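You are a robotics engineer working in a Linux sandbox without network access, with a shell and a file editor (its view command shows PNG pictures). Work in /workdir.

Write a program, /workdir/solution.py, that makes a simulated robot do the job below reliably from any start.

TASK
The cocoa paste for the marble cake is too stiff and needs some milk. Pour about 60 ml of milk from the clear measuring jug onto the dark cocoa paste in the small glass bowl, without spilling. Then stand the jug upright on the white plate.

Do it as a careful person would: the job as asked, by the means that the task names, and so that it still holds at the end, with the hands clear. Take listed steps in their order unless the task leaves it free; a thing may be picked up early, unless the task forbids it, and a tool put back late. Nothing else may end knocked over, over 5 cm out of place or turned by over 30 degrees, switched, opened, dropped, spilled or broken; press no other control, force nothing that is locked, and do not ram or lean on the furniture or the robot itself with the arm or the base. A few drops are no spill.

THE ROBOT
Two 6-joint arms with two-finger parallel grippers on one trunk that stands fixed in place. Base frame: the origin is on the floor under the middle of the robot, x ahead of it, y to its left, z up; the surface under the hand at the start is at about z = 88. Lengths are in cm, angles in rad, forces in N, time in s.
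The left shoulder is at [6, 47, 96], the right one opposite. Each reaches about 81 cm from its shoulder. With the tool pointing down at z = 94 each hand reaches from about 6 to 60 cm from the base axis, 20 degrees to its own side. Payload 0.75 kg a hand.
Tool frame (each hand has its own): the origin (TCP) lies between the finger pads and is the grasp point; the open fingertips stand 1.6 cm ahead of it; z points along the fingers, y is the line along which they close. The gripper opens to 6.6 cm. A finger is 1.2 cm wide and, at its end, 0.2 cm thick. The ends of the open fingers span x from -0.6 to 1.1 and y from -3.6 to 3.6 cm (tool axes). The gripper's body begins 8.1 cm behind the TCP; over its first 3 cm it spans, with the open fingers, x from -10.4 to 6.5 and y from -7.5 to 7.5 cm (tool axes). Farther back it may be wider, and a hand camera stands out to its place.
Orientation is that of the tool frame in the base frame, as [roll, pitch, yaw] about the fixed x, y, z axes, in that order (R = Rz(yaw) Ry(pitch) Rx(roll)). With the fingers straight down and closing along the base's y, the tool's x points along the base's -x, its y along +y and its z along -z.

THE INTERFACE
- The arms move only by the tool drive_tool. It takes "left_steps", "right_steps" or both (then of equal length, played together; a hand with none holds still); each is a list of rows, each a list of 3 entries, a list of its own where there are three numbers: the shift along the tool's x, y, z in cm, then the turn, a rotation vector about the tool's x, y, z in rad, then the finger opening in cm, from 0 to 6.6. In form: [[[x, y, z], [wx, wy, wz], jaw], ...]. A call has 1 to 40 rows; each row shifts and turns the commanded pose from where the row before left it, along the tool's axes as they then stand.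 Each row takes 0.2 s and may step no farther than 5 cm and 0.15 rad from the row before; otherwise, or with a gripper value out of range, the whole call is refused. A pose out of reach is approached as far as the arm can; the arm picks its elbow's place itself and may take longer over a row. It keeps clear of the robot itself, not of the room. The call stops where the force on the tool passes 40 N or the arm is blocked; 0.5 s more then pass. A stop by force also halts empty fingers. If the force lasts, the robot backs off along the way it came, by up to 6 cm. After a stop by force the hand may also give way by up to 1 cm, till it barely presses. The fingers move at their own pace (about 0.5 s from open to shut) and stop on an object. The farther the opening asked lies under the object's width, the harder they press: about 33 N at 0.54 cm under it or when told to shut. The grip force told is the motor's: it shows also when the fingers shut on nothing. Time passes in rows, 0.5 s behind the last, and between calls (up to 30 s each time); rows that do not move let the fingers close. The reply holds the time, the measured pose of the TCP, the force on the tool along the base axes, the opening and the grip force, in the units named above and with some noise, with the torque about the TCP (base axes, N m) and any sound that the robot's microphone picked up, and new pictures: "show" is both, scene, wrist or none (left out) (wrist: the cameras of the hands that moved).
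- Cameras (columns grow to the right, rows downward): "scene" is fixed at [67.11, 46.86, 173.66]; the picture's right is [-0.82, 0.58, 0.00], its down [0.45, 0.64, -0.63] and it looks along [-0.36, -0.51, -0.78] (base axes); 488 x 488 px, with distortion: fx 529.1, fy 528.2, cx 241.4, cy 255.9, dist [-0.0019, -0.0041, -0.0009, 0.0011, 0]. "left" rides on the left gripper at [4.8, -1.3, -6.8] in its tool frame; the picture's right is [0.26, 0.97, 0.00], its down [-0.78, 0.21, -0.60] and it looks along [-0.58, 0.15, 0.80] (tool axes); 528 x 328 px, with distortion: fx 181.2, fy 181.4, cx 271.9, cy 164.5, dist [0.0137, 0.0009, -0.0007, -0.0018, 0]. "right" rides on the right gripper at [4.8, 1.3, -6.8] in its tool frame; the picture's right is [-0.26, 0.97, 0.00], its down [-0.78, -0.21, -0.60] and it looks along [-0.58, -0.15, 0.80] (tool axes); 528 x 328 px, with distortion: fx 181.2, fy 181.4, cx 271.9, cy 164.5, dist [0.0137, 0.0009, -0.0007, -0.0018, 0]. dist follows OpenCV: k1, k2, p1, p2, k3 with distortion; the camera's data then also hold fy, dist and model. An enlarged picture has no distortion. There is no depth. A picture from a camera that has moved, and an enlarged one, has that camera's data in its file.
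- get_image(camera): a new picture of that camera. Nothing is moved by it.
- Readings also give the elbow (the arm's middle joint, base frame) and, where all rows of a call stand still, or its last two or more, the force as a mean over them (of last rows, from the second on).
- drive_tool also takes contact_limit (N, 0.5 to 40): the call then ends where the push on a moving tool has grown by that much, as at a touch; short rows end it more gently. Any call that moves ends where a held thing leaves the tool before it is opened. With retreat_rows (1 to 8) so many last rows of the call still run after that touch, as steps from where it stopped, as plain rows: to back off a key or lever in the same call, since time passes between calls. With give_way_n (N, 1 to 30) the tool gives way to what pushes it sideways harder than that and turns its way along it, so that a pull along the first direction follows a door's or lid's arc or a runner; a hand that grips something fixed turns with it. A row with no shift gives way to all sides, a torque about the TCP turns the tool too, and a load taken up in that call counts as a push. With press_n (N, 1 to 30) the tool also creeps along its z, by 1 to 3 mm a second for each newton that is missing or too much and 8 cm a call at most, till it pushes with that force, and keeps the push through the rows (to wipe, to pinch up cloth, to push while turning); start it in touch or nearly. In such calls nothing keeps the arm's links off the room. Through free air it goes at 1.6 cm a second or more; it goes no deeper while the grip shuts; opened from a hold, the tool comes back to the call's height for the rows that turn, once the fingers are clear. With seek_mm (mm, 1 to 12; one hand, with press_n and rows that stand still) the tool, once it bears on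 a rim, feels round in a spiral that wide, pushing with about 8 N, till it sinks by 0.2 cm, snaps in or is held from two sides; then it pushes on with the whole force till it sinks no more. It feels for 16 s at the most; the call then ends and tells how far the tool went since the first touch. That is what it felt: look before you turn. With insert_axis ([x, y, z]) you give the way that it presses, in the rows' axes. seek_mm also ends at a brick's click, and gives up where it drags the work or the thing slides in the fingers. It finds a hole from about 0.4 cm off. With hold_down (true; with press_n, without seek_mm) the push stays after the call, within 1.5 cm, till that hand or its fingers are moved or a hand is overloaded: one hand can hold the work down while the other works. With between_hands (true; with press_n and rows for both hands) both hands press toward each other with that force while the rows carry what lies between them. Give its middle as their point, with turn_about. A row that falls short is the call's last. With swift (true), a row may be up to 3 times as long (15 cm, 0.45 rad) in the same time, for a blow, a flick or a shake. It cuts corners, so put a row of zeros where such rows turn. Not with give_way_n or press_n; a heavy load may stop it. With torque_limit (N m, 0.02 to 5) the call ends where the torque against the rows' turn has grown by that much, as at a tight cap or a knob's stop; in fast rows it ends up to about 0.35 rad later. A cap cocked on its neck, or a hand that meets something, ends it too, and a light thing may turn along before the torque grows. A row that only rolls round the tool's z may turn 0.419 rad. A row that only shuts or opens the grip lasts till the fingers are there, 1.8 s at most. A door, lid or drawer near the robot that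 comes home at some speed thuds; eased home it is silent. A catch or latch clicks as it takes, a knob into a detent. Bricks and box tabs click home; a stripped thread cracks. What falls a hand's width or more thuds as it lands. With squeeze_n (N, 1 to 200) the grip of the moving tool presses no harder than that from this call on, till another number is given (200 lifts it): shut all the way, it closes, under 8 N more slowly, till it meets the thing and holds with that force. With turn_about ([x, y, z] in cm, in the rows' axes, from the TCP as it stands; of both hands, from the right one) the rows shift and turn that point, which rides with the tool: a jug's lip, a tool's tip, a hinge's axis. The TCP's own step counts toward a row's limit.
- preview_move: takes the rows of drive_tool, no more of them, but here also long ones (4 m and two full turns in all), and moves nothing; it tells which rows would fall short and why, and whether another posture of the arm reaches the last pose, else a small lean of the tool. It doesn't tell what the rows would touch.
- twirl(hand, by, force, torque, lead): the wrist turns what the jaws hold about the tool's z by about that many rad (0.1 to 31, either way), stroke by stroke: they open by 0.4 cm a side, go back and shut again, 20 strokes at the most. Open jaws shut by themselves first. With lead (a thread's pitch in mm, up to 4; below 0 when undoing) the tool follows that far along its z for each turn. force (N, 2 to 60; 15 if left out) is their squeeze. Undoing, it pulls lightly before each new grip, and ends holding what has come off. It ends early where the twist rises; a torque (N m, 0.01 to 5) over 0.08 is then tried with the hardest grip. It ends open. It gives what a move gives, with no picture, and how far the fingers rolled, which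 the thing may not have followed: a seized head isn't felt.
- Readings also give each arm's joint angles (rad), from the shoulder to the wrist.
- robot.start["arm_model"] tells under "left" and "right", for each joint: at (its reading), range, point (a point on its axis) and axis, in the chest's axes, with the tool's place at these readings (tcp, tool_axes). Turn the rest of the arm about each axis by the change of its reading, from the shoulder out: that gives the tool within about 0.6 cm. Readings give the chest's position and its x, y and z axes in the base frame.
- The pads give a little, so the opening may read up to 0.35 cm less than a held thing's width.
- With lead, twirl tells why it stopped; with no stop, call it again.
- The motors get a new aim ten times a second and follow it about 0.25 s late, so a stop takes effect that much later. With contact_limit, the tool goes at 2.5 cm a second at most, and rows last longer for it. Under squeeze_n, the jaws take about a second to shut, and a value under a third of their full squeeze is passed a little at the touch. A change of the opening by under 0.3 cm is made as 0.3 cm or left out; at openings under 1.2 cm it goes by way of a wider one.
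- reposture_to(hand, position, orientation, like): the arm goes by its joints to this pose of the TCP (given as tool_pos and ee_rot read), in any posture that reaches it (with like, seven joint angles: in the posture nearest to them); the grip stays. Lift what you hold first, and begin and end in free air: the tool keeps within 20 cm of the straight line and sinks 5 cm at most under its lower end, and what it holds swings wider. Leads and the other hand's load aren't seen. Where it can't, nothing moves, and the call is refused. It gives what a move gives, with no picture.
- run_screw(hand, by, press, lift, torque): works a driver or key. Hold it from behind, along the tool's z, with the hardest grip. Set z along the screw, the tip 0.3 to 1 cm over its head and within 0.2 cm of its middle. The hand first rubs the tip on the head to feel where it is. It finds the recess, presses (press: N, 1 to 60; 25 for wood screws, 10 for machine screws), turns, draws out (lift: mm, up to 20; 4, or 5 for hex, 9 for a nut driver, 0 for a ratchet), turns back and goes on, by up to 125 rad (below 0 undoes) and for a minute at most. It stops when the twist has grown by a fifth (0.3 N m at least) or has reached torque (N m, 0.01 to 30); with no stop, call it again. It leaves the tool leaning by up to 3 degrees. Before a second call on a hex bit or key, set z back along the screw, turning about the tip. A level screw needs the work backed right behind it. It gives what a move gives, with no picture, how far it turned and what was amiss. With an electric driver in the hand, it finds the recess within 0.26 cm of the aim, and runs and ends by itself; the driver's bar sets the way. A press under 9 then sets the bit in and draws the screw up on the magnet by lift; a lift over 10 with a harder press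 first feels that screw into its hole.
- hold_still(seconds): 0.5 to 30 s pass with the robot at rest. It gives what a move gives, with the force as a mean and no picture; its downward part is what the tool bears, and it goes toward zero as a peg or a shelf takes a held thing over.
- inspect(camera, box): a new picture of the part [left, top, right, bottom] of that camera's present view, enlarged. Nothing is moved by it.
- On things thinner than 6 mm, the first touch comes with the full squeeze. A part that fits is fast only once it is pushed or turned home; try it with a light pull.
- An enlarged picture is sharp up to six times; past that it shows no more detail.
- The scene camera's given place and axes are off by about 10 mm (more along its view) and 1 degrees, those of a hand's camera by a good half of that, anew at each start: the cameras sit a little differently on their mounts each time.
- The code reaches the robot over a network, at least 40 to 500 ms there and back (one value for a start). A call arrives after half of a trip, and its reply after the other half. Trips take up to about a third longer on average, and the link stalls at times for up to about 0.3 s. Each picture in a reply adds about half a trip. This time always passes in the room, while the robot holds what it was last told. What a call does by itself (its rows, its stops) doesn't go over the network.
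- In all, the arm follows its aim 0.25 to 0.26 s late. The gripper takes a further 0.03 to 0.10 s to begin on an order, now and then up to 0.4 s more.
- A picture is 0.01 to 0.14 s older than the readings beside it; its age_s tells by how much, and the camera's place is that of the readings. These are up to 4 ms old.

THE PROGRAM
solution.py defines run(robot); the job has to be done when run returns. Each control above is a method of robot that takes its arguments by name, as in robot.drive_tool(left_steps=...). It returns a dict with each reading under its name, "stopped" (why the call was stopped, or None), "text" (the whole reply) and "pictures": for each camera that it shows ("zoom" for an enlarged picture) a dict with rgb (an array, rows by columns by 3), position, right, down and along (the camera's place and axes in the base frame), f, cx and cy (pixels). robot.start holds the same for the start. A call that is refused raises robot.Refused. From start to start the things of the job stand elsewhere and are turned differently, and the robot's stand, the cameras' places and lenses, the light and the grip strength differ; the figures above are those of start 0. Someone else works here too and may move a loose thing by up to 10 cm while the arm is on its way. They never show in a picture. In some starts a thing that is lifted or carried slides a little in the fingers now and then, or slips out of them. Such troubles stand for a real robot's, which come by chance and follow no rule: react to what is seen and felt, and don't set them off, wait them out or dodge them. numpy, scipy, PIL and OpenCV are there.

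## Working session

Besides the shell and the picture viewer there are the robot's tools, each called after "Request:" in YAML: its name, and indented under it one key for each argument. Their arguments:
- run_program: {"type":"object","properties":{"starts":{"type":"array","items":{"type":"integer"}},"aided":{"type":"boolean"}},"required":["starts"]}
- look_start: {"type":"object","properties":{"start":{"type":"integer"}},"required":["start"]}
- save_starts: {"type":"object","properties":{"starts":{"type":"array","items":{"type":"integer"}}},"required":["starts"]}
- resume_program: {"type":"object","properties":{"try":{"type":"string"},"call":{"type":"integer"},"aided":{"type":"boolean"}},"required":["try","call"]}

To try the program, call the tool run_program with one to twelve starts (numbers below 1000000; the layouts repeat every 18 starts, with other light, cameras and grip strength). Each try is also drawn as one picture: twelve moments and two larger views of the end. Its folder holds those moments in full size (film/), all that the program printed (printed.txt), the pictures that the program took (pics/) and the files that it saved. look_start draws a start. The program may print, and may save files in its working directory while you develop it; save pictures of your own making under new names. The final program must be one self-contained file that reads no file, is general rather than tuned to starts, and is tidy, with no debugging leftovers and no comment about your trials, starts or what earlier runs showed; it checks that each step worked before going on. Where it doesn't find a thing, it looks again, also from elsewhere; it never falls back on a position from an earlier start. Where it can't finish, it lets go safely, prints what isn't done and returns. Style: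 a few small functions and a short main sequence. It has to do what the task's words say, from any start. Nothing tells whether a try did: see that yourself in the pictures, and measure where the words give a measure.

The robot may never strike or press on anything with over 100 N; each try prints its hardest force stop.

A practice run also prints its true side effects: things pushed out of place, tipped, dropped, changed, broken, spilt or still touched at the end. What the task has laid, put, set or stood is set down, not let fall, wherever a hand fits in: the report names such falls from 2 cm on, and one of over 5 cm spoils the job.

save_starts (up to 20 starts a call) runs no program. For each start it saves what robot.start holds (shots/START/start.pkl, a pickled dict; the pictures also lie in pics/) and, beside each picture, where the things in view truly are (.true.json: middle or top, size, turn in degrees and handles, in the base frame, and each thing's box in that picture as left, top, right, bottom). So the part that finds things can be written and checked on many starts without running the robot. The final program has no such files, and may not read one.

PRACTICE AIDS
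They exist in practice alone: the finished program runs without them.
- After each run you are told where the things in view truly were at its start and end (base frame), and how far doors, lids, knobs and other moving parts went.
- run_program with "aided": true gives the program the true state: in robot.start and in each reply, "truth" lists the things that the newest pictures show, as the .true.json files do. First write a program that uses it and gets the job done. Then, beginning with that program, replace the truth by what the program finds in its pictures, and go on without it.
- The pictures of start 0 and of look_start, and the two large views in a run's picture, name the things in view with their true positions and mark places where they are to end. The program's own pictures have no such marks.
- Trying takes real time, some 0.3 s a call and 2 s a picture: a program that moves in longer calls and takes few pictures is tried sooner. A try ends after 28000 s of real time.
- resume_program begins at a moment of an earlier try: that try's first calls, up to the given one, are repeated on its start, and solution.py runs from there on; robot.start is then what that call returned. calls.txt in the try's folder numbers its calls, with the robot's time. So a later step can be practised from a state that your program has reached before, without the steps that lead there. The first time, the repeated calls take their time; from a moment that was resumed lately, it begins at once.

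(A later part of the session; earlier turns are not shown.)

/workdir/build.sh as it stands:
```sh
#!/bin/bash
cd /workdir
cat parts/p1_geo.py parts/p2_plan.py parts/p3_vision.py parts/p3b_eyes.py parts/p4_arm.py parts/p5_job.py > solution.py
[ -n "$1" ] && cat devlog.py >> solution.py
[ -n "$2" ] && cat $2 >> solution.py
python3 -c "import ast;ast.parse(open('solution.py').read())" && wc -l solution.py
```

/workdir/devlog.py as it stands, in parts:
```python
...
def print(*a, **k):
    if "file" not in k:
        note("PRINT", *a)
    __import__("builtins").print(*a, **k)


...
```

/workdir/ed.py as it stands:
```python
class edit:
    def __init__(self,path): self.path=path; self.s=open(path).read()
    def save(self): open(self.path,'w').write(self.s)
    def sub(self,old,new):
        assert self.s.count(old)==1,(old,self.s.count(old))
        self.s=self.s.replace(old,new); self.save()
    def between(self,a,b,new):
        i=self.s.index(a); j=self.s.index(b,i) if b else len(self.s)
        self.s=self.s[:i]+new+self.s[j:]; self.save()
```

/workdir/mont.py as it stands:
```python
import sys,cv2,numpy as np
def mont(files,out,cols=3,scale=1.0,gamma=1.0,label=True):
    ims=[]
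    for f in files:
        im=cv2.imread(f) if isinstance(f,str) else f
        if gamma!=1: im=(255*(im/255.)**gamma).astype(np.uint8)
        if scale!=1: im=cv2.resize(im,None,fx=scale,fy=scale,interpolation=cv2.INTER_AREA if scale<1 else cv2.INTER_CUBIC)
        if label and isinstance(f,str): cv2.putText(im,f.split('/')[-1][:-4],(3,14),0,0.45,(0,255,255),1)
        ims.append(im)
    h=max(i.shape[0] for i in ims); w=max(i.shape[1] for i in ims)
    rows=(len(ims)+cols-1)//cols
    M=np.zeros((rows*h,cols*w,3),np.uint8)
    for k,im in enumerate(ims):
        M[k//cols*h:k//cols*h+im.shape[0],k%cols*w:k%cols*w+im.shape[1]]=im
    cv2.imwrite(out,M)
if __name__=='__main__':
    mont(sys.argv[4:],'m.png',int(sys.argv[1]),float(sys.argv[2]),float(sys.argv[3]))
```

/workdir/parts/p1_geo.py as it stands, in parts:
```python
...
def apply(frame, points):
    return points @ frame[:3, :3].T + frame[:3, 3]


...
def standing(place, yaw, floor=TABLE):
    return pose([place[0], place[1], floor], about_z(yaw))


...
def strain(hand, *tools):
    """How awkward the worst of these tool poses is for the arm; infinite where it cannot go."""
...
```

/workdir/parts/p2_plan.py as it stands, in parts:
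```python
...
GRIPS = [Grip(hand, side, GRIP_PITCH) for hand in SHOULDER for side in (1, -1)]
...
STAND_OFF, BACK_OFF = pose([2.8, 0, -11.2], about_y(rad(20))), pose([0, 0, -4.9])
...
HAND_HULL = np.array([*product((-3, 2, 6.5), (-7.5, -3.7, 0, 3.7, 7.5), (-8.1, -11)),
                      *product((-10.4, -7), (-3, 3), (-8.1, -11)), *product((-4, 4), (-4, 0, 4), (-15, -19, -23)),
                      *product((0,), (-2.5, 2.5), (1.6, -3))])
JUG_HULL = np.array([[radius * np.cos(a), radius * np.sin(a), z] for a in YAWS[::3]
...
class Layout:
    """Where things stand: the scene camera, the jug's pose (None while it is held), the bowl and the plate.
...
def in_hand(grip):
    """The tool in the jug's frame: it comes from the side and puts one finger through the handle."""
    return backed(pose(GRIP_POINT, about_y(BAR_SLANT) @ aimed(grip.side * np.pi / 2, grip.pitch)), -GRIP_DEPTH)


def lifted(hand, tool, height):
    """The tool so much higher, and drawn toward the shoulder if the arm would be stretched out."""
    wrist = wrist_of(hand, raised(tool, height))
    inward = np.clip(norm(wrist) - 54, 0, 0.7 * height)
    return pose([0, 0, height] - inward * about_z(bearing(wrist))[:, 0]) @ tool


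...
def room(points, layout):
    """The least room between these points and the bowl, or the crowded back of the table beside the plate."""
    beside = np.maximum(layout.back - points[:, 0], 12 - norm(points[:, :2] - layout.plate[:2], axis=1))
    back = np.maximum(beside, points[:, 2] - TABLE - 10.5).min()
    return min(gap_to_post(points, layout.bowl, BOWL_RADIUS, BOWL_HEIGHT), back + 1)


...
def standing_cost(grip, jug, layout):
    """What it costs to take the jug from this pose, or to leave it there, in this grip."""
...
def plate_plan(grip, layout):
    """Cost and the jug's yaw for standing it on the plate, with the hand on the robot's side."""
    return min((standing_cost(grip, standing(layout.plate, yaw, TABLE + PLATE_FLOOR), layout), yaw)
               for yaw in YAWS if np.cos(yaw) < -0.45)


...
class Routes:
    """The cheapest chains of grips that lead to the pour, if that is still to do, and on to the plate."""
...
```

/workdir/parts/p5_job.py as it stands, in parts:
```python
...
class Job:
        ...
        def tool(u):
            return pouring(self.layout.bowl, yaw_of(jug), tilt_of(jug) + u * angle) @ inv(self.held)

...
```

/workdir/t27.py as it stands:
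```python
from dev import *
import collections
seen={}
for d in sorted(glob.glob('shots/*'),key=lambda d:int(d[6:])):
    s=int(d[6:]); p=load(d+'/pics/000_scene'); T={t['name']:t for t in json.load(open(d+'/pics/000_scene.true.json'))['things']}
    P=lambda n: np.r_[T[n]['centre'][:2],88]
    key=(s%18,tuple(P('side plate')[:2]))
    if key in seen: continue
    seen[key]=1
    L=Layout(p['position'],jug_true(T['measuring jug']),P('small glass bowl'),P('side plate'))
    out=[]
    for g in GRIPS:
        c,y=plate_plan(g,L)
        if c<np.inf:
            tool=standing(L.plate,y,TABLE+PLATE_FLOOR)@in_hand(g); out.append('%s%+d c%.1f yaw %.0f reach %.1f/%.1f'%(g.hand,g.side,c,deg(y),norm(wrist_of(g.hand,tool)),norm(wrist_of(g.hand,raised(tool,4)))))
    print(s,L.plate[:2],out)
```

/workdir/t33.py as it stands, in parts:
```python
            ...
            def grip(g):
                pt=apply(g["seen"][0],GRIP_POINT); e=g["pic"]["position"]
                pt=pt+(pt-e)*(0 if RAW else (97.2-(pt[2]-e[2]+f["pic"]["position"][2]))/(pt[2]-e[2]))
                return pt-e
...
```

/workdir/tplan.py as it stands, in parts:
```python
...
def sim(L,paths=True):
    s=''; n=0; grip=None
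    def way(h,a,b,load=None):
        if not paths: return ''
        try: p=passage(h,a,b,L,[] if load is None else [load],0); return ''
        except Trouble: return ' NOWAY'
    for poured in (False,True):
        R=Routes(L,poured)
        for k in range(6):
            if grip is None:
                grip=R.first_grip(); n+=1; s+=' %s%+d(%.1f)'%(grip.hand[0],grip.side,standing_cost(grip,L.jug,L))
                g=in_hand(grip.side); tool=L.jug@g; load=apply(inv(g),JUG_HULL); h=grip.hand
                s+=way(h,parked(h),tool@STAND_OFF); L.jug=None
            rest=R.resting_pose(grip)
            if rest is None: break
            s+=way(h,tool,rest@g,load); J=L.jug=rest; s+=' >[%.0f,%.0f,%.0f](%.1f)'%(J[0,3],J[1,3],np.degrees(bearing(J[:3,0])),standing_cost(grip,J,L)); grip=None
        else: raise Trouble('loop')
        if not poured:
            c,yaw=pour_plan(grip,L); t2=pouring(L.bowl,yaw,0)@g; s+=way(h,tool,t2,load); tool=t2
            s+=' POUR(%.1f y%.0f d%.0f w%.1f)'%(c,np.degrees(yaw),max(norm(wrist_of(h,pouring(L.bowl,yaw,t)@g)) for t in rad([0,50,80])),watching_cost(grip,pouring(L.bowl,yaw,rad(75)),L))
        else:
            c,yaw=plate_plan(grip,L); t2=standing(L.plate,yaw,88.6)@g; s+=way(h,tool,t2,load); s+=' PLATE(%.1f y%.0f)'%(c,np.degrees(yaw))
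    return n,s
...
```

```bash
cd /workdir && cat > t34.py <<'E'
from dev import *
for GRIP_DEPTH,z in ((0,-10.8),(0.4,-11.2)):
  STAND_OFF[2,3]=z
  for pl in ([64,1],[64,6],[69,11],[64,16],[69,21],[62,3],[66,-1]):
    L=Layout(np.array([67,46,173.]),standing([36,0],0),np.array([45,-25,88.]),np.array([*pl,88.]))
    g=GRIPS[0]
    print(GRIP_DEPTH,pl,[(y,round(float(standing_cost(g,standing(L.plate,rad(y),88.6),L)),1)) for y in (-120,-130,-140,-150,-160,-170,180,170,160,150)], plate_plan(g,L))
E
python3 t34.py
```

```text
0 [64, 1] [(-120, inf), (-130, inf), (-140, 2.9), (-150, inf), (-160, inf), (-170, inf), (180, inf), (170, inf), (160, inf), (150, inf)] (np.float64(2.8702234007753598), np.float64(-2.443460952792061))
0 [64, 6] [(-120, inf), (-130, inf), (-140, 4.1), (-150, inf), (-160, inf), (-170, inf), (180, inf), (170, inf), (160, inf), (150, inf)] (np.float64(4.050533860773588), np.float64(-2.443460952792061))
0 [69, 11] [(-120, inf), (-130, inf), (-140, 2.0), (-150, inf), (-160, inf), (-170, inf), (180, inf), (170, inf), (160, inf), (150, inf)] (np.float64(1.9949377340638557), np.float64(-2.443460952792061))
0 [64, 16] [(-120, inf), (-130, inf), (-140, 1.8), (-150, inf), (-160, inf), (-170, inf), (180, inf), (170, inf), (160, inf), (150, inf)] (np.float64(1.7505685659326864), np.float64(-2.443460952792061))
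0 [69, 21] [(-120, inf), (-130, inf), (-140, 1.4), (-150, inf), (-160, inf), (-170, inf), (180, inf), (170, inf), (160, inf), (150, inf)] (np.float64(1.359665883896795), np.float64(-2.443460952792061))
0 [62, 3] [(-120, inf), (-130, inf), (-140, 6.0), (-150, inf), (-160, inf), (-170, inf), (180, inf), (170, inf), (160, inf), (150, inf)] (np.float64(5.99949316836023), np.float64(-2.443460952792061))
0 [66, -1] [(-120, inf), (-130, inf), (-140, 9.5), (-150, inf), (-160, inf), (-170, inf), (180, inf), (170, inf), (160, inf), (150, inf)] (np.float64(9.543584870507457), np.float64(-2.443460952792061))
0.4 [64, 1] [(-120, inf), (-130, inf), (-140, 2.9), (-150, inf), (-160, inf), (-170, inf), (180, inf), (170, inf), (160, inf), (150, inf)] (np.float64(2.8702234007753598), np.float64(-2.443460952792061))
0.4 [64, 6] [(-120, inf), (-130, inf), (-140, 4.1), (-150, inf), (-160, inf), (-170, inf), (180, inf), (170, inf), (160, inf), (150, inf)] (np.float64(4.050533860773588), np.float64(-2.443460952792061))
0.4 [69, 11] [(-120, inf), (-130, inf), (-140, 2.0), (-150, inf), (-160, inf), (-170, inf), (180, inf), (170, inf), (160, inf), (150, inf)] (np.float64(1.9949377340638557), np.float64(-2.443460952792061))
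0.4 [64, 16] [(-120, inf), (-130, inf), (-140, 1.8), (-150, inf), (-160, inf), (-170, inf), (180, inf), (170, inf), (160, inf), (150, inf)] (np.float64(1.7505685659326864), np.float64(-2.443460952792061))
0.4 [69, 21] [(-120, inf), (-130, inf), (-140, 1.4), (-150, inf), (-160, inf), (-170, inf), (180, inf), (170, inf), (160, inf), (150, inf)] (np.float64(1.359665883896795), np.float64(-2.443460952792061))
0.4 [62, 3] [(-120, inf), (-130, inf), (-140, 6.0), (-150, inf), (-160, inf), (-170, inf), (180, inf), (170, inf), (160, inf), (150, inf)] (np.float64(5.99949316836023), np.float64(-2.443460952792061))
0.4 [66, -1] [(-120, inf), (-130, inf), (-140, 9.5), (-150, inf), (-160, inf), (-170, inf), (180, inf), (170, inf), (160, inf), (150, inf)] (np.float64(9.543584870507457), np.float64(-2.443460952792061))
```

```bash
cd /workdir && cat > t34.py <<'E'
from dev import *
L=Layout(np.array([67,46,173.]),standing([36,0],0),np.array([45,-25,88.]),np.array([64,16,88.]))
g=GRIPS[0]
for y in (-120,-130,-140,-150,-160,-170):
    jug=standing(L.plate,rad(y),88.6); tool=jug@in_hand(g); before=tool@STAND_OFF
    print(y,[round(strain("left",t),1) for t in (tool,before,lifted("left",tool,6),lifted("left",before,6))],[round(room(apply(t,HAND_HULL),L),1) for t in (tool,tool@BACK_OFF,before)], standing_cost(g,jug,L))
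E
python3 t34.py; grep -n "def standing_cost" -A14 parts/p2_plan.py; ls parts
```

```text
-120 [np.float64(3.3), 0.0, np.float64(0.6), 0.0] [np.float64(0.9), np.float64(1.4), np.float64(5.0)] inf
-130 [inf, np.float64(0.1), np.float64(3.5), 0.0] [np.float64(0.9), np.float64(2.8), np.float64(5.1)] inf
-140 [np.float64(0.5), 0.0, np.float64(0.4), 0.0] [np.float64(1.0), np.float64(3.6), np.float64(4.7)] 1.7505685659326864
-150 [0.0, 0.0, 0.0, 0.0] [np.float64(0.9), np.float64(1.8), np.float64(4.0)] inf
-160 [0.0, 0.0, 0.0, 0.0] [np.float64(0.5), np.float64(-0.0), np.float64(3.0)] inf
-170 [0.0, 0.0, np.float64(0.0), np.float64(0.0)] [np.float64(0.5), np.float64(-0.0), np.float64(1.6)] inf
110:def standing_cost(grip, jug, layout):
111-    """What it costs to take the jug from this pose, or to leave it there, in this grip."""
112-    tool = jug @ in_hand(grip)
113-    before = tool @ STAND_OFF
114-    if strain(grip.hand, tool) == np.inf:
115-        return np.inf
116-    gap = min(room(apply(t, HAND_HULL), layout) for t in (tool, tool @ BACK_OFF, before))
117-    if gap < 1:
118-        return np.inf
119-    return (strain(grip.hand, tool, before, *(lifted(grip.hand, t, HOVER) for t in (tool, before)))
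120-            + 0.5 * max(0, 3.5 - gap) + max(0, -tool[0, 2] - 0.3))
121-
122-
123-def pouring(bowl, yaw, tilt):
124-    """The jug's pose over the bowl. It turns about its grip point and is higher while its base swings by."""
p1_geo.py
p2_plan.py
p3_vision.py
p3b_eyes.py
p4_arm.py
p5_job.py
```

```bash
cd /workdir && python3 - <<'E'
from ed import edit
e=edit("parts/p2_plan.py")
e.sub("*product((0,), (-2.5, 2.5), (1.6, -3))])","*product((0,), (-2, 2), (1.6, -3))])")
E
python3 t34.py; python3 t27.py; python3 - <<'E'
from ed import edit
e=edit("/workdir/tplan.py")
e.sub("R=Routes(L,poured)","R=Routes(L,poured,None)")
e.sub("g=in_hand(grip.side)","g=in_hand(grip)")
E
python3 tplan.py 0 18; cat tnoise.py
```

```text
-120 [np.float64(3.3), 0.0, np.float64(0.6), 0.0] [np.float64(1.3), np.float64(1.5), np.float64(5.3)] 4.343455445021997
-130 [inf, np.float64(0.1), np.float64(3.5), 0.0] [np.float64(1.4), np.float64(2.4), np.float64(5.4)] inf
-140 [np.float64(0.5), 0.0, np.float64(0.4), 0.0] [np.float64(1.4), np.float64(3.5), np.float64(5.1)] 1.558206783376439
-150 [0.0, 0.0, 0.0, 0.0] [np.float64(0.9), np.float64(1.8), np.float64(4.4)] inf
-160 [0.0, 0.0, 0.0, 0.0] [np.float64(0.5), np.float64(-0.0), np.float64(3.4)] inf
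-170 [0.0, 0.0, np.float64(0.0), np.float64(0.0)] [np.float64(0.5), np.float64(-0.0), np.float64(2.1)] inf
0 [64. 16.] ['left+1 c1.6 yaw -140 reach 46.8/47.8', 'left-1 c1.2 yaw 120 reach 50.1/51.1']
1 [64.  6.] ['left+1 c3.1 yaw -120 reach 56.3/57.2', 'left-1 c5.9 yaw 120 reach 56.9/57.8']
2 [64.  1.] ['left+1 c2.7 yaw -140 reach 55.9/56.8', 'right-1 c5.8 yaw 140 reach 57.3/58.1']
3 [64.  1.] ['left+1 c2.7 yaw -140 reach 55.9/56.8', 'right-1 c5.8 yaw 140 reach 57.3/58.1']
4 [64.  6.] ['left+1 c3.9 yaw -140 reach 52.6/53.5', 'left-1 c5.9 yaw 120 reach 56.9/57.8']
5 [69. 11.] ['left+1 c1.8 yaw -140 reach 53.6/54.4', 'left-1 c4.6 yaw 120 reach 57.0/57.9']
6 [64.  6.] ['left+1 c3.1 yaw -120 reach 56.3/57.2', 'left-1 c5.9 yaw 120 reach 56.9/57.8']
7 [64.  6.] ['left+1 c3.1 yaw -120 reach 56.3/57.2', 'left-1 c5.9 yaw 120 reach 56.9/57.8']
8 [64. 11.] ['left+1 c1.8 yaw -140 reach 49.5/50.5', 'left-1 c1.5 yaw 120 reach 53.4/54.3']
9 [64. 16.] ['left+1 c1.6 yaw -140 reach 46.8/47.8', 'left-1 c1.2 yaw 120 reach 50.1/51.1']
10 [64.  6.] ['left+1 c3.1 yaw -120 reach 56.3/57.2', 'left-1 c5.9 yaw 120 reach 56.9/57.8']
11 [64. 11.] ['left+1 c1.8 yaw -140 reach 49.5/50.5', 'left-1 c1.5 yaw 120 reach 53.4/54.3']
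12 [69. 21.] ['left+1 c1.2 yaw -140 reach 48.9/49.9', 'left-1 c1.2 yaw 120 reach 51.2/52.2']
13 [64. 16.] ['left+1 c1.6 yaw -140 reach 46.8/47.8', 'left-1 c1.2 yaw 120 reach 50.1/51.1']
14 [69. 11.] ['left+1 c1.8 yaw -140 reach 53.6/54.4', 'left-1 c4.6 yaw 120 reach 57.0/57.9']
15 [64.  6.] ['left+1 c3.1 yaw -120 reach 56.3/57.2', 'left-1 c5.9 yaw 120 reach 56.9/57.8']
16 [64. 16.] ['left+1 c1.6 yaw -140 reach 46.8/47.8', 'left-1 c1.2 yaw 120 reach 50.1/51.1']
17 [64.  6.] ['left+1 c3.1 yaw -120 reach 56.3/57.2', 'left-1 c5.9 yaw 120 reach 56.9/57.8']
0 3  l-1(0.2) >[34,-0,110](0.2) r-1(0.2) POUR(0.6 y160 d45 w0.6) >[38,9,-180](0.0) l+1(0.0) PLATE(1.6 y-140) 1.3s
1 3  l-1(0.0) >[34,3,110](0.1) r-1(0.4) POUR(1.3 y-160 d43 w0.6) >[34,3,140](0.0) l+1(0.3) PLATE(3.1 y-120) 1.0s
2 2  r-1(0.0) POUR(2.0 y-180 d50 w1.4) >[38,-3,-180](0.0) l+1(0.0) PLATE(2.7 y-140) 1.3s
3 3  l-1(0.5) >[34,1,0](0.0) r+1(0.2) POUR(2.2 y-140 d50 w0.7) >[34,1,-110](0.3) l+1(0.1) PLATE(2.7 y-140) 1.3s
4 1  l-1(0.1) POUR(0.8 y40 d52 w0.6) PLATE(5.9 y120) 0.5s
5 3  l+1(0.1) >[39,9,140](0.4) r-1(0.2) POUR(0.7 y160 d45 w0.7) >[39,9,140](0.2) l+1(0.4) PLATE(1.8 y-140) 0.8s
6 2  r+1(0.9) POUR(1.1 y-60 d37 w0.8) >[34,5,-100](0.1) l+1(0.2) PLATE(3.1 y-120) 0.9s
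7 2  r-1(0.1) POUR(0.8 y-180 d46 w0.7) >[41,13,-180](0.1) l+1(0.0) PLATE(3.1 y-120) 1.0s
8 1  l-1(0.1) POUR(4.1 y50 d54 w3.5) PLATE(1.5 y120) 0.6s
9 4  l-1(0.0) >[39,16,140](0.3) l+1(0.5) >[34,12,-90](0.0) r+1(0.4) POUR(2.4 y-120 d51 w1.8) >[34,12,-90](0.4) l+1(0.0) PLATE(1.6 y-140) 1.3s
10 2  r+1(1.1) POUR(0.8 y-60 d34 w0.7) >[33,5,-100](0.1) l+1(0.2) PLATE(3.1 y-120) 1.1s
11 1  l+1(0.6) POUR(1.1 y-160 d53 w0.6) PLATE(1.8 y-140) 0.6s
12 4  l-1(0.0) >[44,21,150](0.4) l+1(0.3) >[39,13,-90](0.0) r+1(0.4) POUR(3.5 y-120 d53 w2.3) >[39,13,-90](0.4) l+1(0.0) PLATE(1.2 y-140) 1.1s
13 3  l-1(0.1) >[31,9,130](0.4) r-1(0.4) POUR(0.8 y-170 d50 w0.6) >[31,16,-170](0.0) l+1(0.2) PLATE(1.6 y-140) 1.0s
14 3  l+1(0.0) >[39,-4,-180](0.0) r-1(0.0) POUR(1.8 y120 d50 w1.3) >[39,-4,-180](0.0) l+1(0.0) PLATE(1.8 y-140) 1.4s
15 2  r+1(1.1) POUR(1.0 y-70 d37 w1.0) >[34,6,-100](0.2) l+1(0.1) PLATE(3.1 y-120) 0.8s
16 3  l+1(0.0) >[34,16,-170](0.2) r-1(0.1) POUR(0.6 y170 d39 w0.6) >[34,16,-170](0.1) l+1(0.2) PLATE(1.6 y-140) 1.0s
17 3  l-1(0.0) >[38,2,110](0.0) r-1(0.4) POUR(0.6 y170 d39 w0.6) >[38,9,-180](0.0) l+1(0.0) PLATE(3.1 y-120) 1.1s
from tplan import *
import copy
rng=np.random.default_rng(int(sys.argv[1])); mover=float(sys.argv[3]); bad=0
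for k in range(int(sys.argv[2])):
    i=rng.integers(58); s,L=truth(i)
    e=np.r_[rng.normal(0,1.5,2),0]; P=[L.jug[:3,3]+e,L.bowl+e,L.plate+e]; w=-1
    if mover:
        while 1:
            w=rng.integers(3); d=rng.uniform(5,10)*about_z(rng.uniform(0,7))[:,0]; Q=list(P); Q[w]=P[w]+d
            if norm(Q[0]-Q[1])>17 and norm(Q[0]-Q[2])>18 and norm(Q[1]-Q[2])>20 and Q[0][0]>29 and Q[1][0]>30: P=Q; break
    L=Layout(L.eye,standing(P[0],bearing(L.jug[:3,0])),P[1],P[2]); txt='%d L%d e%s w%d %s'%(i,i%18,e[:2],w,d[:2] if mover else '')
    try:
        n,r=sim(L)
        if 'NOWAY' in r or max(float(x) for x in __import__('re').findall(r'\((\d+\.\d)',r))>5: print(txt,n,r)
    except Trouble as t: print(txt,'FAIL',t); bad+=1
print('bad',bad)
```

```bash
cd /workdir && python3 - <<'E'
from ed import edit
e=edit("parts/p2_plan.py")
e.sub("*product((0,), (-2, 2), (1.6, -3))])","*product((0,), (-2.5, 2.5), (1.6, -3))])")
e.sub("12 - norm(points[:, :2] - layout.plate[:2], axis=1))","13.5 - norm(points[:, :2] - layout.plate[:2], axis=1))")
e.sub("if np.cos(yaw) < -0.45)","if np.cos(yaw) < -0.7)")
E
python3 t34.py; python3 t27.py;  python3 tplan.py 0 18; nproc; for k in 1 2; do python3 tnoise.py $k 60 0 > tn$k.txt & done;  for k in 3 4; do python3 tnoise.py $k 80 1 > tn$k.txt & done; wait; tail -n 30 tn?.txt | cut -c1-220
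```

```text
-120 [np.float64(3.3), 0.0, np.float64(0.6), 0.0] [np.float64(2.2), np.float64(2.2), np.float64(5.0)] 3.9200030969731006
-130 [inf, np.float64(0.1), np.float64(3.5), 0.0] [np.float64(2.4), np.float64(2.8), np.float64(5.1)] inf
-140 [np.float64(0.5), 0.0, np.float64(0.4), 0.0] [np.float64(2.4), np.float64(3.6), np.float64(4.7)] 1.0551171971954472
-150 [0.0, 0.0, 0.0, 0.0] [np.float64(2.0), np.float64(1.8), np.float64(4.0)] 0.8489255531327053
-160 [0.0, 0.0, 0.0, 0.0] [np.float64(2.0), np.float64(0.2), np.float64(3.0)] inf
-170 [0.0, 0.0, np.float64(0.0), np.float64(0.0)] [np.float64(0.9), np.float64(0.2), np.float64(2.4)] inf
0 [64. 16.] ['left+1 c0.8 yaw -150 reach 46.6/47.7', 'left-1 c7.7 yaw 140 reach 55.7/56.5']
1 [64.  6.] ['left+1 c1.2 yaw -150 reach 51.8/52.7', 'right-1 c11.7 yaw 150 reach 59.7/60.5']
2 [64.  1.] ['left+1 c1.8 yaw -150 reach 54.9/55.8', 'right-1 c2.7 yaw 150 reach 56.2/57.1']
3 [64.  1.] ['left+1 c1.8 yaw -150 reach 54.9/55.8', 'right-1 c2.7 yaw 150 reach 56.2/57.1']
4 [64.  6.] ['left+1 c1.2 yaw -150 reach 51.8/52.7']
5 [69. 11.] ['left+1 c1.2 yaw -150 reach 53.2/54.1']
6 [64.  6.] ['left+1 c1.2 yaw -150 reach 51.8/52.7', 'right-1 c11.7 yaw 150 reach 59.7/60.5']
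7 [64.  6.] ['left+1 c1.2 yaw -150 reach 51.8/52.7', 'right-1 c11.7 yaw 150 reach 59.7/60.5']
8 [64. 11.] ['left+1 c0.9 yaw -150 reach 49.0/50.0']
9 [64. 16.] ['left+1 c0.8 yaw -150 reach 46.6/47.7', 'left-1 c7.7 yaw 140 reach 55.7/56.5']
10 [64.  6.] ['left+1 c1.2 yaw -150 reach 51.8/52.7', 'right-1 c11.7 yaw 150 reach 59.7/60.5']
11 [64. 11.] ['left+1 c0.9 yaw -150 reach 49.0/50.0']
12 [69. 21.] ['left+1 c0.7 yaw -140 reach 48.9/49.9', 'left-1 c6.6 yaw 140 reach 56.2/57.0']
13 [64. 16.] ['left+1 c0.8 yaw -150 reach 46.6/47.7', 'left-1 c7.7 yaw 140 reach 55.7/56.5']
14 [69. 11.] ['left+1 c1.2 yaw -150 reach 53.2/54.1']
15 [64.  6.] ['left+1 c1.2 yaw -150 reach 51.8/52.7', 'right-1 c11.7 yaw 150 reach 59.7/60.5']
16 [64. 16.] ['left+1 c0.8 yaw -150 reach 46.6/47.7', 'left-1 c7.7 yaw 140 reach 55.7/56.5']
17 [64.  6.] ['left+1 c1.2 yaw -150 reach 51.8/52.7', 'right-1 c11.7 yaw 150 reach 59.7/60.5']
0 3  l-1(0.2) >[34,-0,110](0.2) r-1(0.2) POUR(0.6 y160 d45 w0.6) >[38,9,-180](0.0) l+1(0.0) PLATE(0.8 y-150) 1.5s
1 3  l-1(0.0) >[34,3,110](0.1) r-1(0.4) POUR(1.3 y-160 d43 w0.6) >[34,3,140](0.0) l+1(0.3) PLATE(1.2 y-150) 1.0s
2 1  r-1(0.0) POUR(2.0 y-180 d50 w1.4) PLATE(2.7 y150) 1.1s
3 2  l-1(0.5) >[34,-10,90](0.2) r-1(0.1) POUR(3.8 y110 d42 w2.7) PLATE(2.7 y150) 1.1s
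4 2  l-1(0.1) POUR(0.8 y40 d52 w0.6) >[38,17,140](0.3) l+1(0.5) PLATE(1.2 y-150) 0.6s
5 3  l+1(0.1) >[39,9,140](0.4) r-1(0.2) POUR(0.7 y160 d45 w0.7) >[39,9,140](0.2) l+1(0.4) PLATE(1.2 y-150) 0.7s
6 2  r+1(0.9) POUR(1.1 y-60 d37 w0.8) >[34,5,-100](0.1) l+1(0.2) PLATE(1.2 y-150) 0.9s
7 2  r-1(0.1) POUR(0.8 y-180 d46 w0.7) >[41,13,-180](0.1) l+1(0.0) PLATE(1.2 y-150) 1.0s
8 3  l-1(0.1) >[38,8,130](0.5) r-1(0.4) POUR(0.6 y170 d40 w0.6) >[34,8,140](0.0) l+1(0.3) PLATE(0.9 y-150) 0.9s
9 4  l-1(0.0) >[39,16,140](0.3) l+1(0.5) >[34,12,-90](0.0) r+1(0.4) POUR(2.4 y-120 d51 w1.8) >[34,12,-90](0.4) l+1(0.0) PLATE(0.8 y-150) 1.2s
10 2  r+1(1.1) POUR(0.8 y-60 d34 w0.7) >[33,5,-100](0.1) l+1(0.2) PLATE(1.2 y-150) 1.0s
11 1  l+1(0.8) POUR(1.1 y-160 d53 w0.6) PLATE(0.9 y-150) 0.5s
12 4  l-1(0.0) >[44,21,150](0.4) l+1(0.3) >[39,13,-90](0.0) r+1(0.4) POUR(3.5 y-120 d53 w2.3) >[39,13,-90](0.4) l+1(0.0) PLATE(0.7 y-140) 1.1s
13 3  l-1(0.1) >[31,9,130](0.4) r-1(0.4) POUR(0.8 y-170 d50 w0.6) >[31,16,-170](0.0) l+1(0.2) PLATE(0.8 y-150) 1.0s
14 3  l+1(0.0) >[39,-4,-180](0.0) r-1(0.0) POUR(1.8 y120 d50 w1.3) >[39,-4,-180](0.0) l+1(0.0) PLATE(1.2 y-150) 1.4s
15 2  r+1(1.1) POUR(1.0 y-70 d37 w1.0) >[34,6,-100](0.2) l+1(0.1) PLATE(1.2 y-150) 0.8s
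16 3  l+1(0.0) >[34,16,-170](0.2) r-1(0.1) POUR(0.6 y170 d39 w0.6) >[34,16,-170](0.1) l+1(0.2) PLATE(0.8 y-150) 1.0s
17 3  l-1(0.0) >[38,2,110](0.0) r-1(0.4) POUR(0.6 y170 d39 w0.6) >[38,9,-180](0.0) l+1(0.0) PLATE(1.2 y-150) 1.0s
2
==> tn1.txt <==
12 L12 e[-2.5  0.4] w-1  1  l-1(0.0) POUR(7.3 y50 d57 w0.7) PLATE(1.7 y140)
41 L5 e[-0.5 -1.4] w-1  3  l+1(0.1) >[38,8,140](0.4) r-1(0.1) POUR(7.3 y-160 d52 w6.8) >[38,8,140](0.1) l+1(0.4) PLATE(1.2 y-150)
bad 0

==> tn2.txt <==
23 L5 e[-1.7 -0.6] w-1  1  l+1(0.1) POUR(7.1 y-160 d57 w0.8) PLATE(1.1 y-150)
30 L12 e[-2.1  0.2] w-1  1  l-1(0.0) POUR(8.5 y50 d57 w0.8) PLATE(2.5 y140)
bad 0

==> tn3.txt <==
38 L2 e[ 2.9 -0.4] w1 [ 1.2 -5. ] 2  r-1(0.0) POUR(1.3 y110 d43 w0.9) >[37,1,-180](0.0) l+1(0.0) PLATE(5.3 y-150)
11 L11 e[ 1.7 -3.2] w1 [8.3 3.3] FAIL no grip on the handle leads on from here
45 L9 e[ 2.4 -1.8] w0 [-2.7  4.9] 4  l-1(0.0) >[36,14,140](0.4) l+1(0.4) >[36,10,-90](0.1) r+1(0.2) POUR(5.2 y-100 d46 w5.2) >[36,10,-90](0.2) l+1(0.1) PLATE(0.9 y-150)
23 L5 e[2.5 1.1] w2 [8. 3.] FAIL no grip on the handle leads on from here
53 L17 e[1.8 1.6] w2 [ 7.8 -4.7] FAIL no grip on the handle leads on from here
41 L5 e[-0.1 -0.8] w2 [-5.1 -6.5] 3  l+1(0.1) >[34,11,-90](0.1) r+1(0.2) POUR(6.5 y-110 d52 w6.1) >[34,11,-90](0.2) l+1(0.1) PLATE(1.4 y-150)
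24 L6 e[ 1.3 -0.7] w2 [ 2.5 -6.2] 3  r+1(0.9) >[38,8,-100](0.4) l+1(0.0) >[38,8,-180](0.0) r-1(0.2) POUR(0.6 y160 d38 w0.6) PLATE(6.4 y150)
3 L3 e[-1.7 -2. ] w0 [ 6.5 -4.9] FAIL no grip on the handle leads on from here
21 L3 e[ 0.8 -0.7] w0 [ 4.7 -2.2] FAIL no grip on the handle leads on from here
41 L5 e[-1.8  0.9] w0 [5.  1.7] 1  l+1(0.0) POUR(7.4 y-160 d56 w5.4) PLATE(1.0 y-150)
13 L13 e[-1.4  2. ] w0 [0.4 9.5] 3  l-1(7.8) >[30,8,130](0.5) r-1(0.3) POUR(0.7 y-170 d49 w0.6) >[30,16,-170](0.0) l+1(0.3) PLATE(0.8 y-150)
6 L6 e[-3.1  1.1] w1 [1.5 5. ] FAIL no grip on the handle leads on from here
bad 6

==> tn4.txt <==
29 L11 e[-0.5  1.6] w1 [-7.   4.3] FAIL no grip on the handle leads on from here
4 L4 e[-2.2 -1.2] w2 [-3.8 -6.5] FAIL no grip on the handle leads on from here
22 L4 e[0.5 1.2] w0 [ 7.9 -5.3] FAIL no grip on the handle leads on from here
43 L7 e[ 1.9 -1. ] w2 [ 4.9 -3.1] 2  r-1(0.0) POUR(1.5 y-170 d49 w1.1) >[39,9,-180](0.0) l+1(0.0) PLATE(11.6 y-150)
12 L12 e[-0.   1.6] w0 [ 7.3 -0. ] 2  l-1(0.0) >[47,23,150](0.3) l+1(0.4) POUR(7.9 y-160 d57 w0.7) PLATE(0.6 y-140)
25 L7 e[1.4 1.9] w2 [9.6 0.2] 2  r-1(0.1) POUR(0.6 y160 d44 w0.6) >[38,12,-180](0.0) l+1(0.0) PLATE(12.2 y-150)
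48 L12 e[ 2.4 -1. ] w2 [9.6 0.3] FAIL no grip on the handle leads on from here
37 L1 e[2.7 1.6] w2 [ 1.  -7.9] 2  l-1(0.0) >[38,3,110](0.0) r-1(0.6) POUR(0.7 y160 d38 w0.7) PLATE(7.1 y150)
39 L3 e[-0.6 -2.7] w2 [ 7.3 -0.2] 2  l-1(0.9) >[34,-6,100](0.1) r-1(0.1) POUR(1.1 y140 d40 w1.1) PLATE(11.4 y150)
39 L3 e[-0.  0.] w0 [6.1 0.7] 2  l-1(8.0) >[34,-10,90](0.2) r-1(0.1) POUR(1.3 y120 d40 w0.9) PLATE(2.6 y150)
40 L4 e[-0.4 -0. ] w2 [-5.8 -5. ] FAIL no grip on the handle leads on from here
bad 5
```

```bash
cd /workdir && ./build.sh dev
```

```text
1326 solution.py
```

Request:
run_program:
  starts: [45,13,31,350,133,21,38,12]
  aided: true

```text
start 45: the program ran to its end; ended at 276 s after 181 calls; force stops 0; side effects: jug was dropped, not set down; picture: runs/037_start45/film.png
truly, at the start (base frame, cm): measuring jug middle [44.3, 11.1, 95.2], turned 92.0 degrees; small glass bowl middle [42.7, -14.7, 92.5], turned -102.0 degrees; side plate middle [64.0, 16.0, 89.0], turned -90.0 degrees
truly, at the end (base frame, cm): measuring jug middle [35.9, -2.6, 95.2], turned -110.0 degrees; small glass bowl middle [42.7, -14.7, 92.5], turned -102.0 degrees; side plate middle [64.0, 16.0, 89.0], turned -90.0 degrees; kitchen scale tare button middle [41.6, 74.2, 89.9], slid to -0.0 (shut 0.0, open 0.2); kitchen scale middle [50.0, 80.0, 88.9], turned -88.0 degrees
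truly, parts that move: kitchen scale tare button slides from 0 (shut) to 2 (open) mm: -0 at the start, -0 to -0 on the way, -0 at the end; baking cupboard drawer slides from 0 (shut) to 475 (open) mm: 0 at the start, 0 to 0 on the way, 0 at the end
Poured 60 ml.
Trying again: the right arm was stopped in row 20 (right hand): the held thing left the tool; the commanded pose is now the measured one.
Trying again: no grip on the handle leads on from here.
Trying again: no grip on the handle leads on from here.
Trying again: no grip on the handle leads on from here.
Trying again: no grip on the handle leads on from here.
Trying again: no grip on the handle leads on from here.
Trying again: no grip on the handle leads on from here.
Trying again: no grip on the handle leads on from here.
Trying again: no grip on the handle leads on from here.
Trying again: no grip on the handle leads on from here.
Not done: standing the jug on the plate.

start 13: the program ran to its end; ended at 356 s after 179 calls; force stops 0; side effects: none; picture: runs/037_start13/film.png
truly, at the start (base frame, cm): measuring jug middle [31.9, 14.0, 95.2], turned 73.0 degrees; small glass bowl middle [42.8, -9.6, 92.5], turned 155.0 degrees; side plate middle [64.0, 16.0, 89.0], turned -90.0 degrees; oven glove middle [35.7, -76.9, 89.4], turned -86.0 degrees; pastry brush middle [63.0, -44.5, 88.6], turned -2.0 degrees
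truly, at the end (base frame, cm): measuring jug middle [63.1, 15.4, 95.9], turned -148.0 degrees; small glass bowl middle [42.8, -9.6, 92.5], turned 155.0 degrees; side plate middle [64.0, 16.0, 89.0], turned -90.0 degrees; oven glove middle [35.7, -76.9, 89.4], turned -86.0 degrees; kitchen scale middle [50.0, 80.0, 88.9], turned -88.0 degrees
truly, parts that move: baking cupboard drawer slides from 0 (shut) to 475 (open) mm: 0 at the start, 0 to 0 on the way, 0 at the end; kitchen scale tare button slides from 0 (shut) to 2 (open) mm: -0 at the start, -0 to -0 on the way, -0 at the end
Poured 63 ml.

start 31: the program ran to its end; ended at 384 s after 214 calls; force stops 0; side effects: none; picture: runs/037_start31/film.png
truly, at the start (base frame, cm): measuring jug middle [31.9, 14.0, 95.2], turned 73.0 degrees; small glass bowl middle [42.8, -9.6, 92.5], turned 155.0 degrees; side plate middle [64.0, 16.0, 89.0], turned -90.0 degrees; oven glove middle [35.7, -76.9, 89.4], turned -86.0 degrees; whisk middle [53.5, 36.0, 90.7], turned -87.0 degrees; pastry brush middle [63.0, -44.5, 88.6], turned -2.0 degrees
truly, at the end (base frame, cm): measuring jug middle [63.2, 14.8, 95.9], turned -147.0 degrees; small glass bowl middle [42.8, -9.6, 92.5], turned 155.0 degrees; side plate middle [64.0, 16.0, 89.0], turned -90.0 degrees; oven glove middle [35.7, -76.9, 89.4], turned -86.0 degrees; kitchen scale middle [50.0, 80.0, 88.9], turned -88.0 degrees
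truly, parts that move: baking cupboard drawer slides from 0 (shut) to 475 (open) mm: 0 at the start, 0 to 0 on the way, 0 at the end; kitchen scale tare button slides from 0 (shut) to 2 (open) mm: -0 at the start, -0 to -0 on the way, -0 at the end
Trying again: the handle has been pushed to the fingertips.
Poured 61 ml.

start 350: the program ran to its end; ended at 261 s after 149 calls; force stops 0; side effects: none; picture: runs/037_start350/film.png
truly, at the start (base frame, cm): measuring jug middle [38.6, 16.0, 95.2], turned 110.0 degrees; small glass bowl middle [34.4, -10.6, 92.5], turned 127.0 degrees; side plate middle [64.0, 11.0, 89.0], turned -90.0 degrees; whisk middle [53.5, 31.0, 90.7], turned -87.0 degrees; pastry brush middle [63.0, -49.5, 88.6], turned -2.0 degrees; oven glove middle [35.7, -81.9, 89.4], turned -86.0 degrees; loaf tin middle [65.5, -39.5, 91.5], turned 2.0 degrees
truly, at the end (base frame, cm): measuring jug middle [62.9, 9.9, 95.9], turned -152.0 degrees; small glass bowl middle [34.4, -10.6, 92.5], turned 127.0 degrees; side plate middle [64.0, 11.0, 89.0], turned -90.0 degrees; kitchen scale tare button middle [41.6, 69.2, 89.9], slid to -0.0 (shut 0.0, open 0.2); kitchen scale middle [50.0, 75.0, 88.9], turned -88.0 degrees
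truly, parts that move: kitchen scale tare button slides from 0 (shut) to 2 (open) mm: -0 at the start, -0 to -0 on the way, -0 at the end; baking cupboard drawer slides from 0 (shut) to 475 (open) mm: 0 at the start, 0 to 0 on the way, 0 at the end; top tool cabinet drawer slides from 0 (shut) to 475 (open) mm: 0 at the start, 0 to 0 on the way, 0 at the end
Trying again: the jug has slid in the fingers.
Poured 59 ml.

start 133: the program ran to its end; ended at 342 s after 157 calls; force stops 0; side effects: none; picture: runs/037_start133/film.png
truly, at the start (base frame, cm): measuring jug middle [31.4, 13.4, 95.2], turned -176.0 degrees; small glass bowl middle [43.4, -16.3, 92.5], turned -173.0 degrees; side plate middle [64.0, 6.0, 89.0], turned -90.0 degrees; whisk middle [53.5, 26.0, 90.7], turned -87.0 degrees
truly, at the end (base frame, cm): measuring jug middle [62.9, 5.3, 95.9], turned -152.0 degrees; small glass bowl middle [43.4, -16.3, 92.5], turned -173.0 degrees; side plate middle [64.0, 6.0, 89.0], turned -90.0 degrees; oven glove middle [35.7, -86.9, 89.4], turned -86.0 degrees; kitchen scale tare button middle [41.6, 64.2, 89.9], slid to -0.0 (shut 0.0, open 0.2); kitchen scale middle [50.0, 70.0, 88.9], turned -88.0 degrees
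truly, parts that move: kitchen scale tare button slides from 0 (shut) to 2 (open) mm: -0 at the start, -0 to -0 on the way, -0 at the end; baking cupboard drawer slides from 0 (shut) to 475 (open) mm: 0 at the start, 0 to 0 on the way, 0 at the end; oven door turns from 0 (shut) to 88 (open) degrees: -0 at the start, -0 to -0 on the way, -0 at the end; oven temperature dial turns from 0 (shut) to 270 (open) degrees: 0 at the start, 0 to 0 on the way, 0 at the end; top tool cabinet drawer slides from 0 (shut) to 475 (open) mm: 0 at the start, 0 to 0 on the way, 0 at the end
Trying again: the jug has slid in the fingers.
Poured 58 ml.

start 21: the program ran to its end; ended at 357 s after 191 calls; force stops 0; side effects: none; picture: runs/037_start21/film.png
truly, at the start (base frame, cm): measuring jug middle [36.0, -6.7, 95.2], turned -3.0 degrees; small glass bowl middle [49.5, -28.8, 92.5], turned -111.0 degrees; side plate middle [64.0, 1.0, 89.0], turned -90.0 degrees; kitchen scale tare button middle [41.6, 59.2, 89.9], slid to -0.0 (shut 0.0, open 0.2); kitchen scale middle [50.0, 65.0, 88.9], turned -88.0 degrees; whisk middle [53.5, 21.0, 90.7], turned -87.0 degrees
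truly, at the end (base frame, cm): measuring jug middle [63.4, -0.4, 95.9], turned -149.0 degrees; small glass bowl middle [49.5, -28.8, 92.5], turned -111.0 degrees; side plate middle [64.0, 1.0, 89.0], turned -90.0 degrees; oven glove middle [35.6, -91.9, 89.4], turned -86.0 degrees; kitchen scale tare button middle [41.6, 59.2, 89.9], slid to -0.0 (shut 0.0, open 0.2); kitchen scale middle [50.0, 65.0, 88.9], turned -88.0 degrees
truly, parts that move: kitchen scale tare button slides from 0 (shut) to 2 (open) mm: -0 at the start, -0 to -0 on the way, -0 at the end; baking cupboard drawer slides from 0 (shut) to 475 (open) mm: 0 at the start, 0 to 0 on the way, 0 at the end
Poured 62 ml.

start 38: the program ran to its end; ended at 211 s after 109 calls; force stops 0; side effects: none; picture: runs/037_start38/film.png
truly, at the start (base frame, cm): measuring jug middle [36.5, -5.5, 95.2], turned -176.0 degrees; small glass bowl middle [51.4, -30.8, 92.5], turned -74.0 degrees; side plate middle [64.0, 1.0, 89.0], turned -90.0 degrees; kitchen scale tare button middle [41.6, 59.2, 89.9], slid to -0.0 (shut 0.0, open 0.2); kitchen scale middle [50.0, 65.0, 88.9], turned -88.0 degrees; whisk middle [53.5, 21.0, 90.7], turned -87.0 degrees
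truly, at the end (base frame, cm): measuring jug middle [62.9, 1.3, 95.9], turned 149.0 degrees; small glass bowl middle [51.4, -30.8, 92.5], turned -74.0 degrees; side plate middle [64.0, 1.0, 89.0], turned -90.0 degrees; kitchen scale tare button middle [41.6, 59.2, 89.9], slid to -0.0 (shut 0.0, open 0.2); kitchen scale middle [50.0, 65.0, 88.9], turned -88.0 degrees
truly, parts that move: kitchen scale tare button slides from 0 (shut) to 2 (open) mm: -0 at the start, -0 to -0 on the way, -0 at the end; baking cupboard drawer slides from 0 (shut) to 475 (open) mm: 0 at the start, 0 to 0 on the way, 0 at the end
Trying again: the jug has slid in the fingers.
Poured 59 ml.

start 12: the program ran to its end; ended at 476 s after 236 calls; force stops 0; side effects: none; picture: runs/037_start12/film.png
truly, at the start (base frame, cm): measuring jug middle [48.3, 9.7, 95.2], turned 89.0 degrees; small glass bowl middle [42.9, -12.0, 92.5], turned -16.0 degrees; side plate middle [69.0, 21.0, 89.0], turned -90.0 degrees; oven glove middle [40.7, -71.9, 89.4], turned -86.0 degrees
truly, at the end (base frame, cm): measuring jug middle [68.2, 19.4, 95.9], turned -139.0 degrees; small glass bowl middle [42.9, -12.0, 92.5], turned -16.0 degrees; side plate middle [69.0, 21.0, 89.0], turned -90.0 degrees; oven glove middle [40.7, -71.9, 89.4], turned -86.0 degrees; kitchen scale tare button middle [46.6, 79.2, 89.9], slid to -0.0 (shut 0.0, open 0.2)
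truly, parts that move: kitchen scale tare button slides from 0 (shut) to 2 (open) mm: -0 at the start, -0 to -0 on the way, -0 at the end; baking cupboard drawer slides from 0 (shut) to 475 (open) mm: 0 at the start, 0 to 0 on the way, 0 at the end
Poured 61 ml.
```

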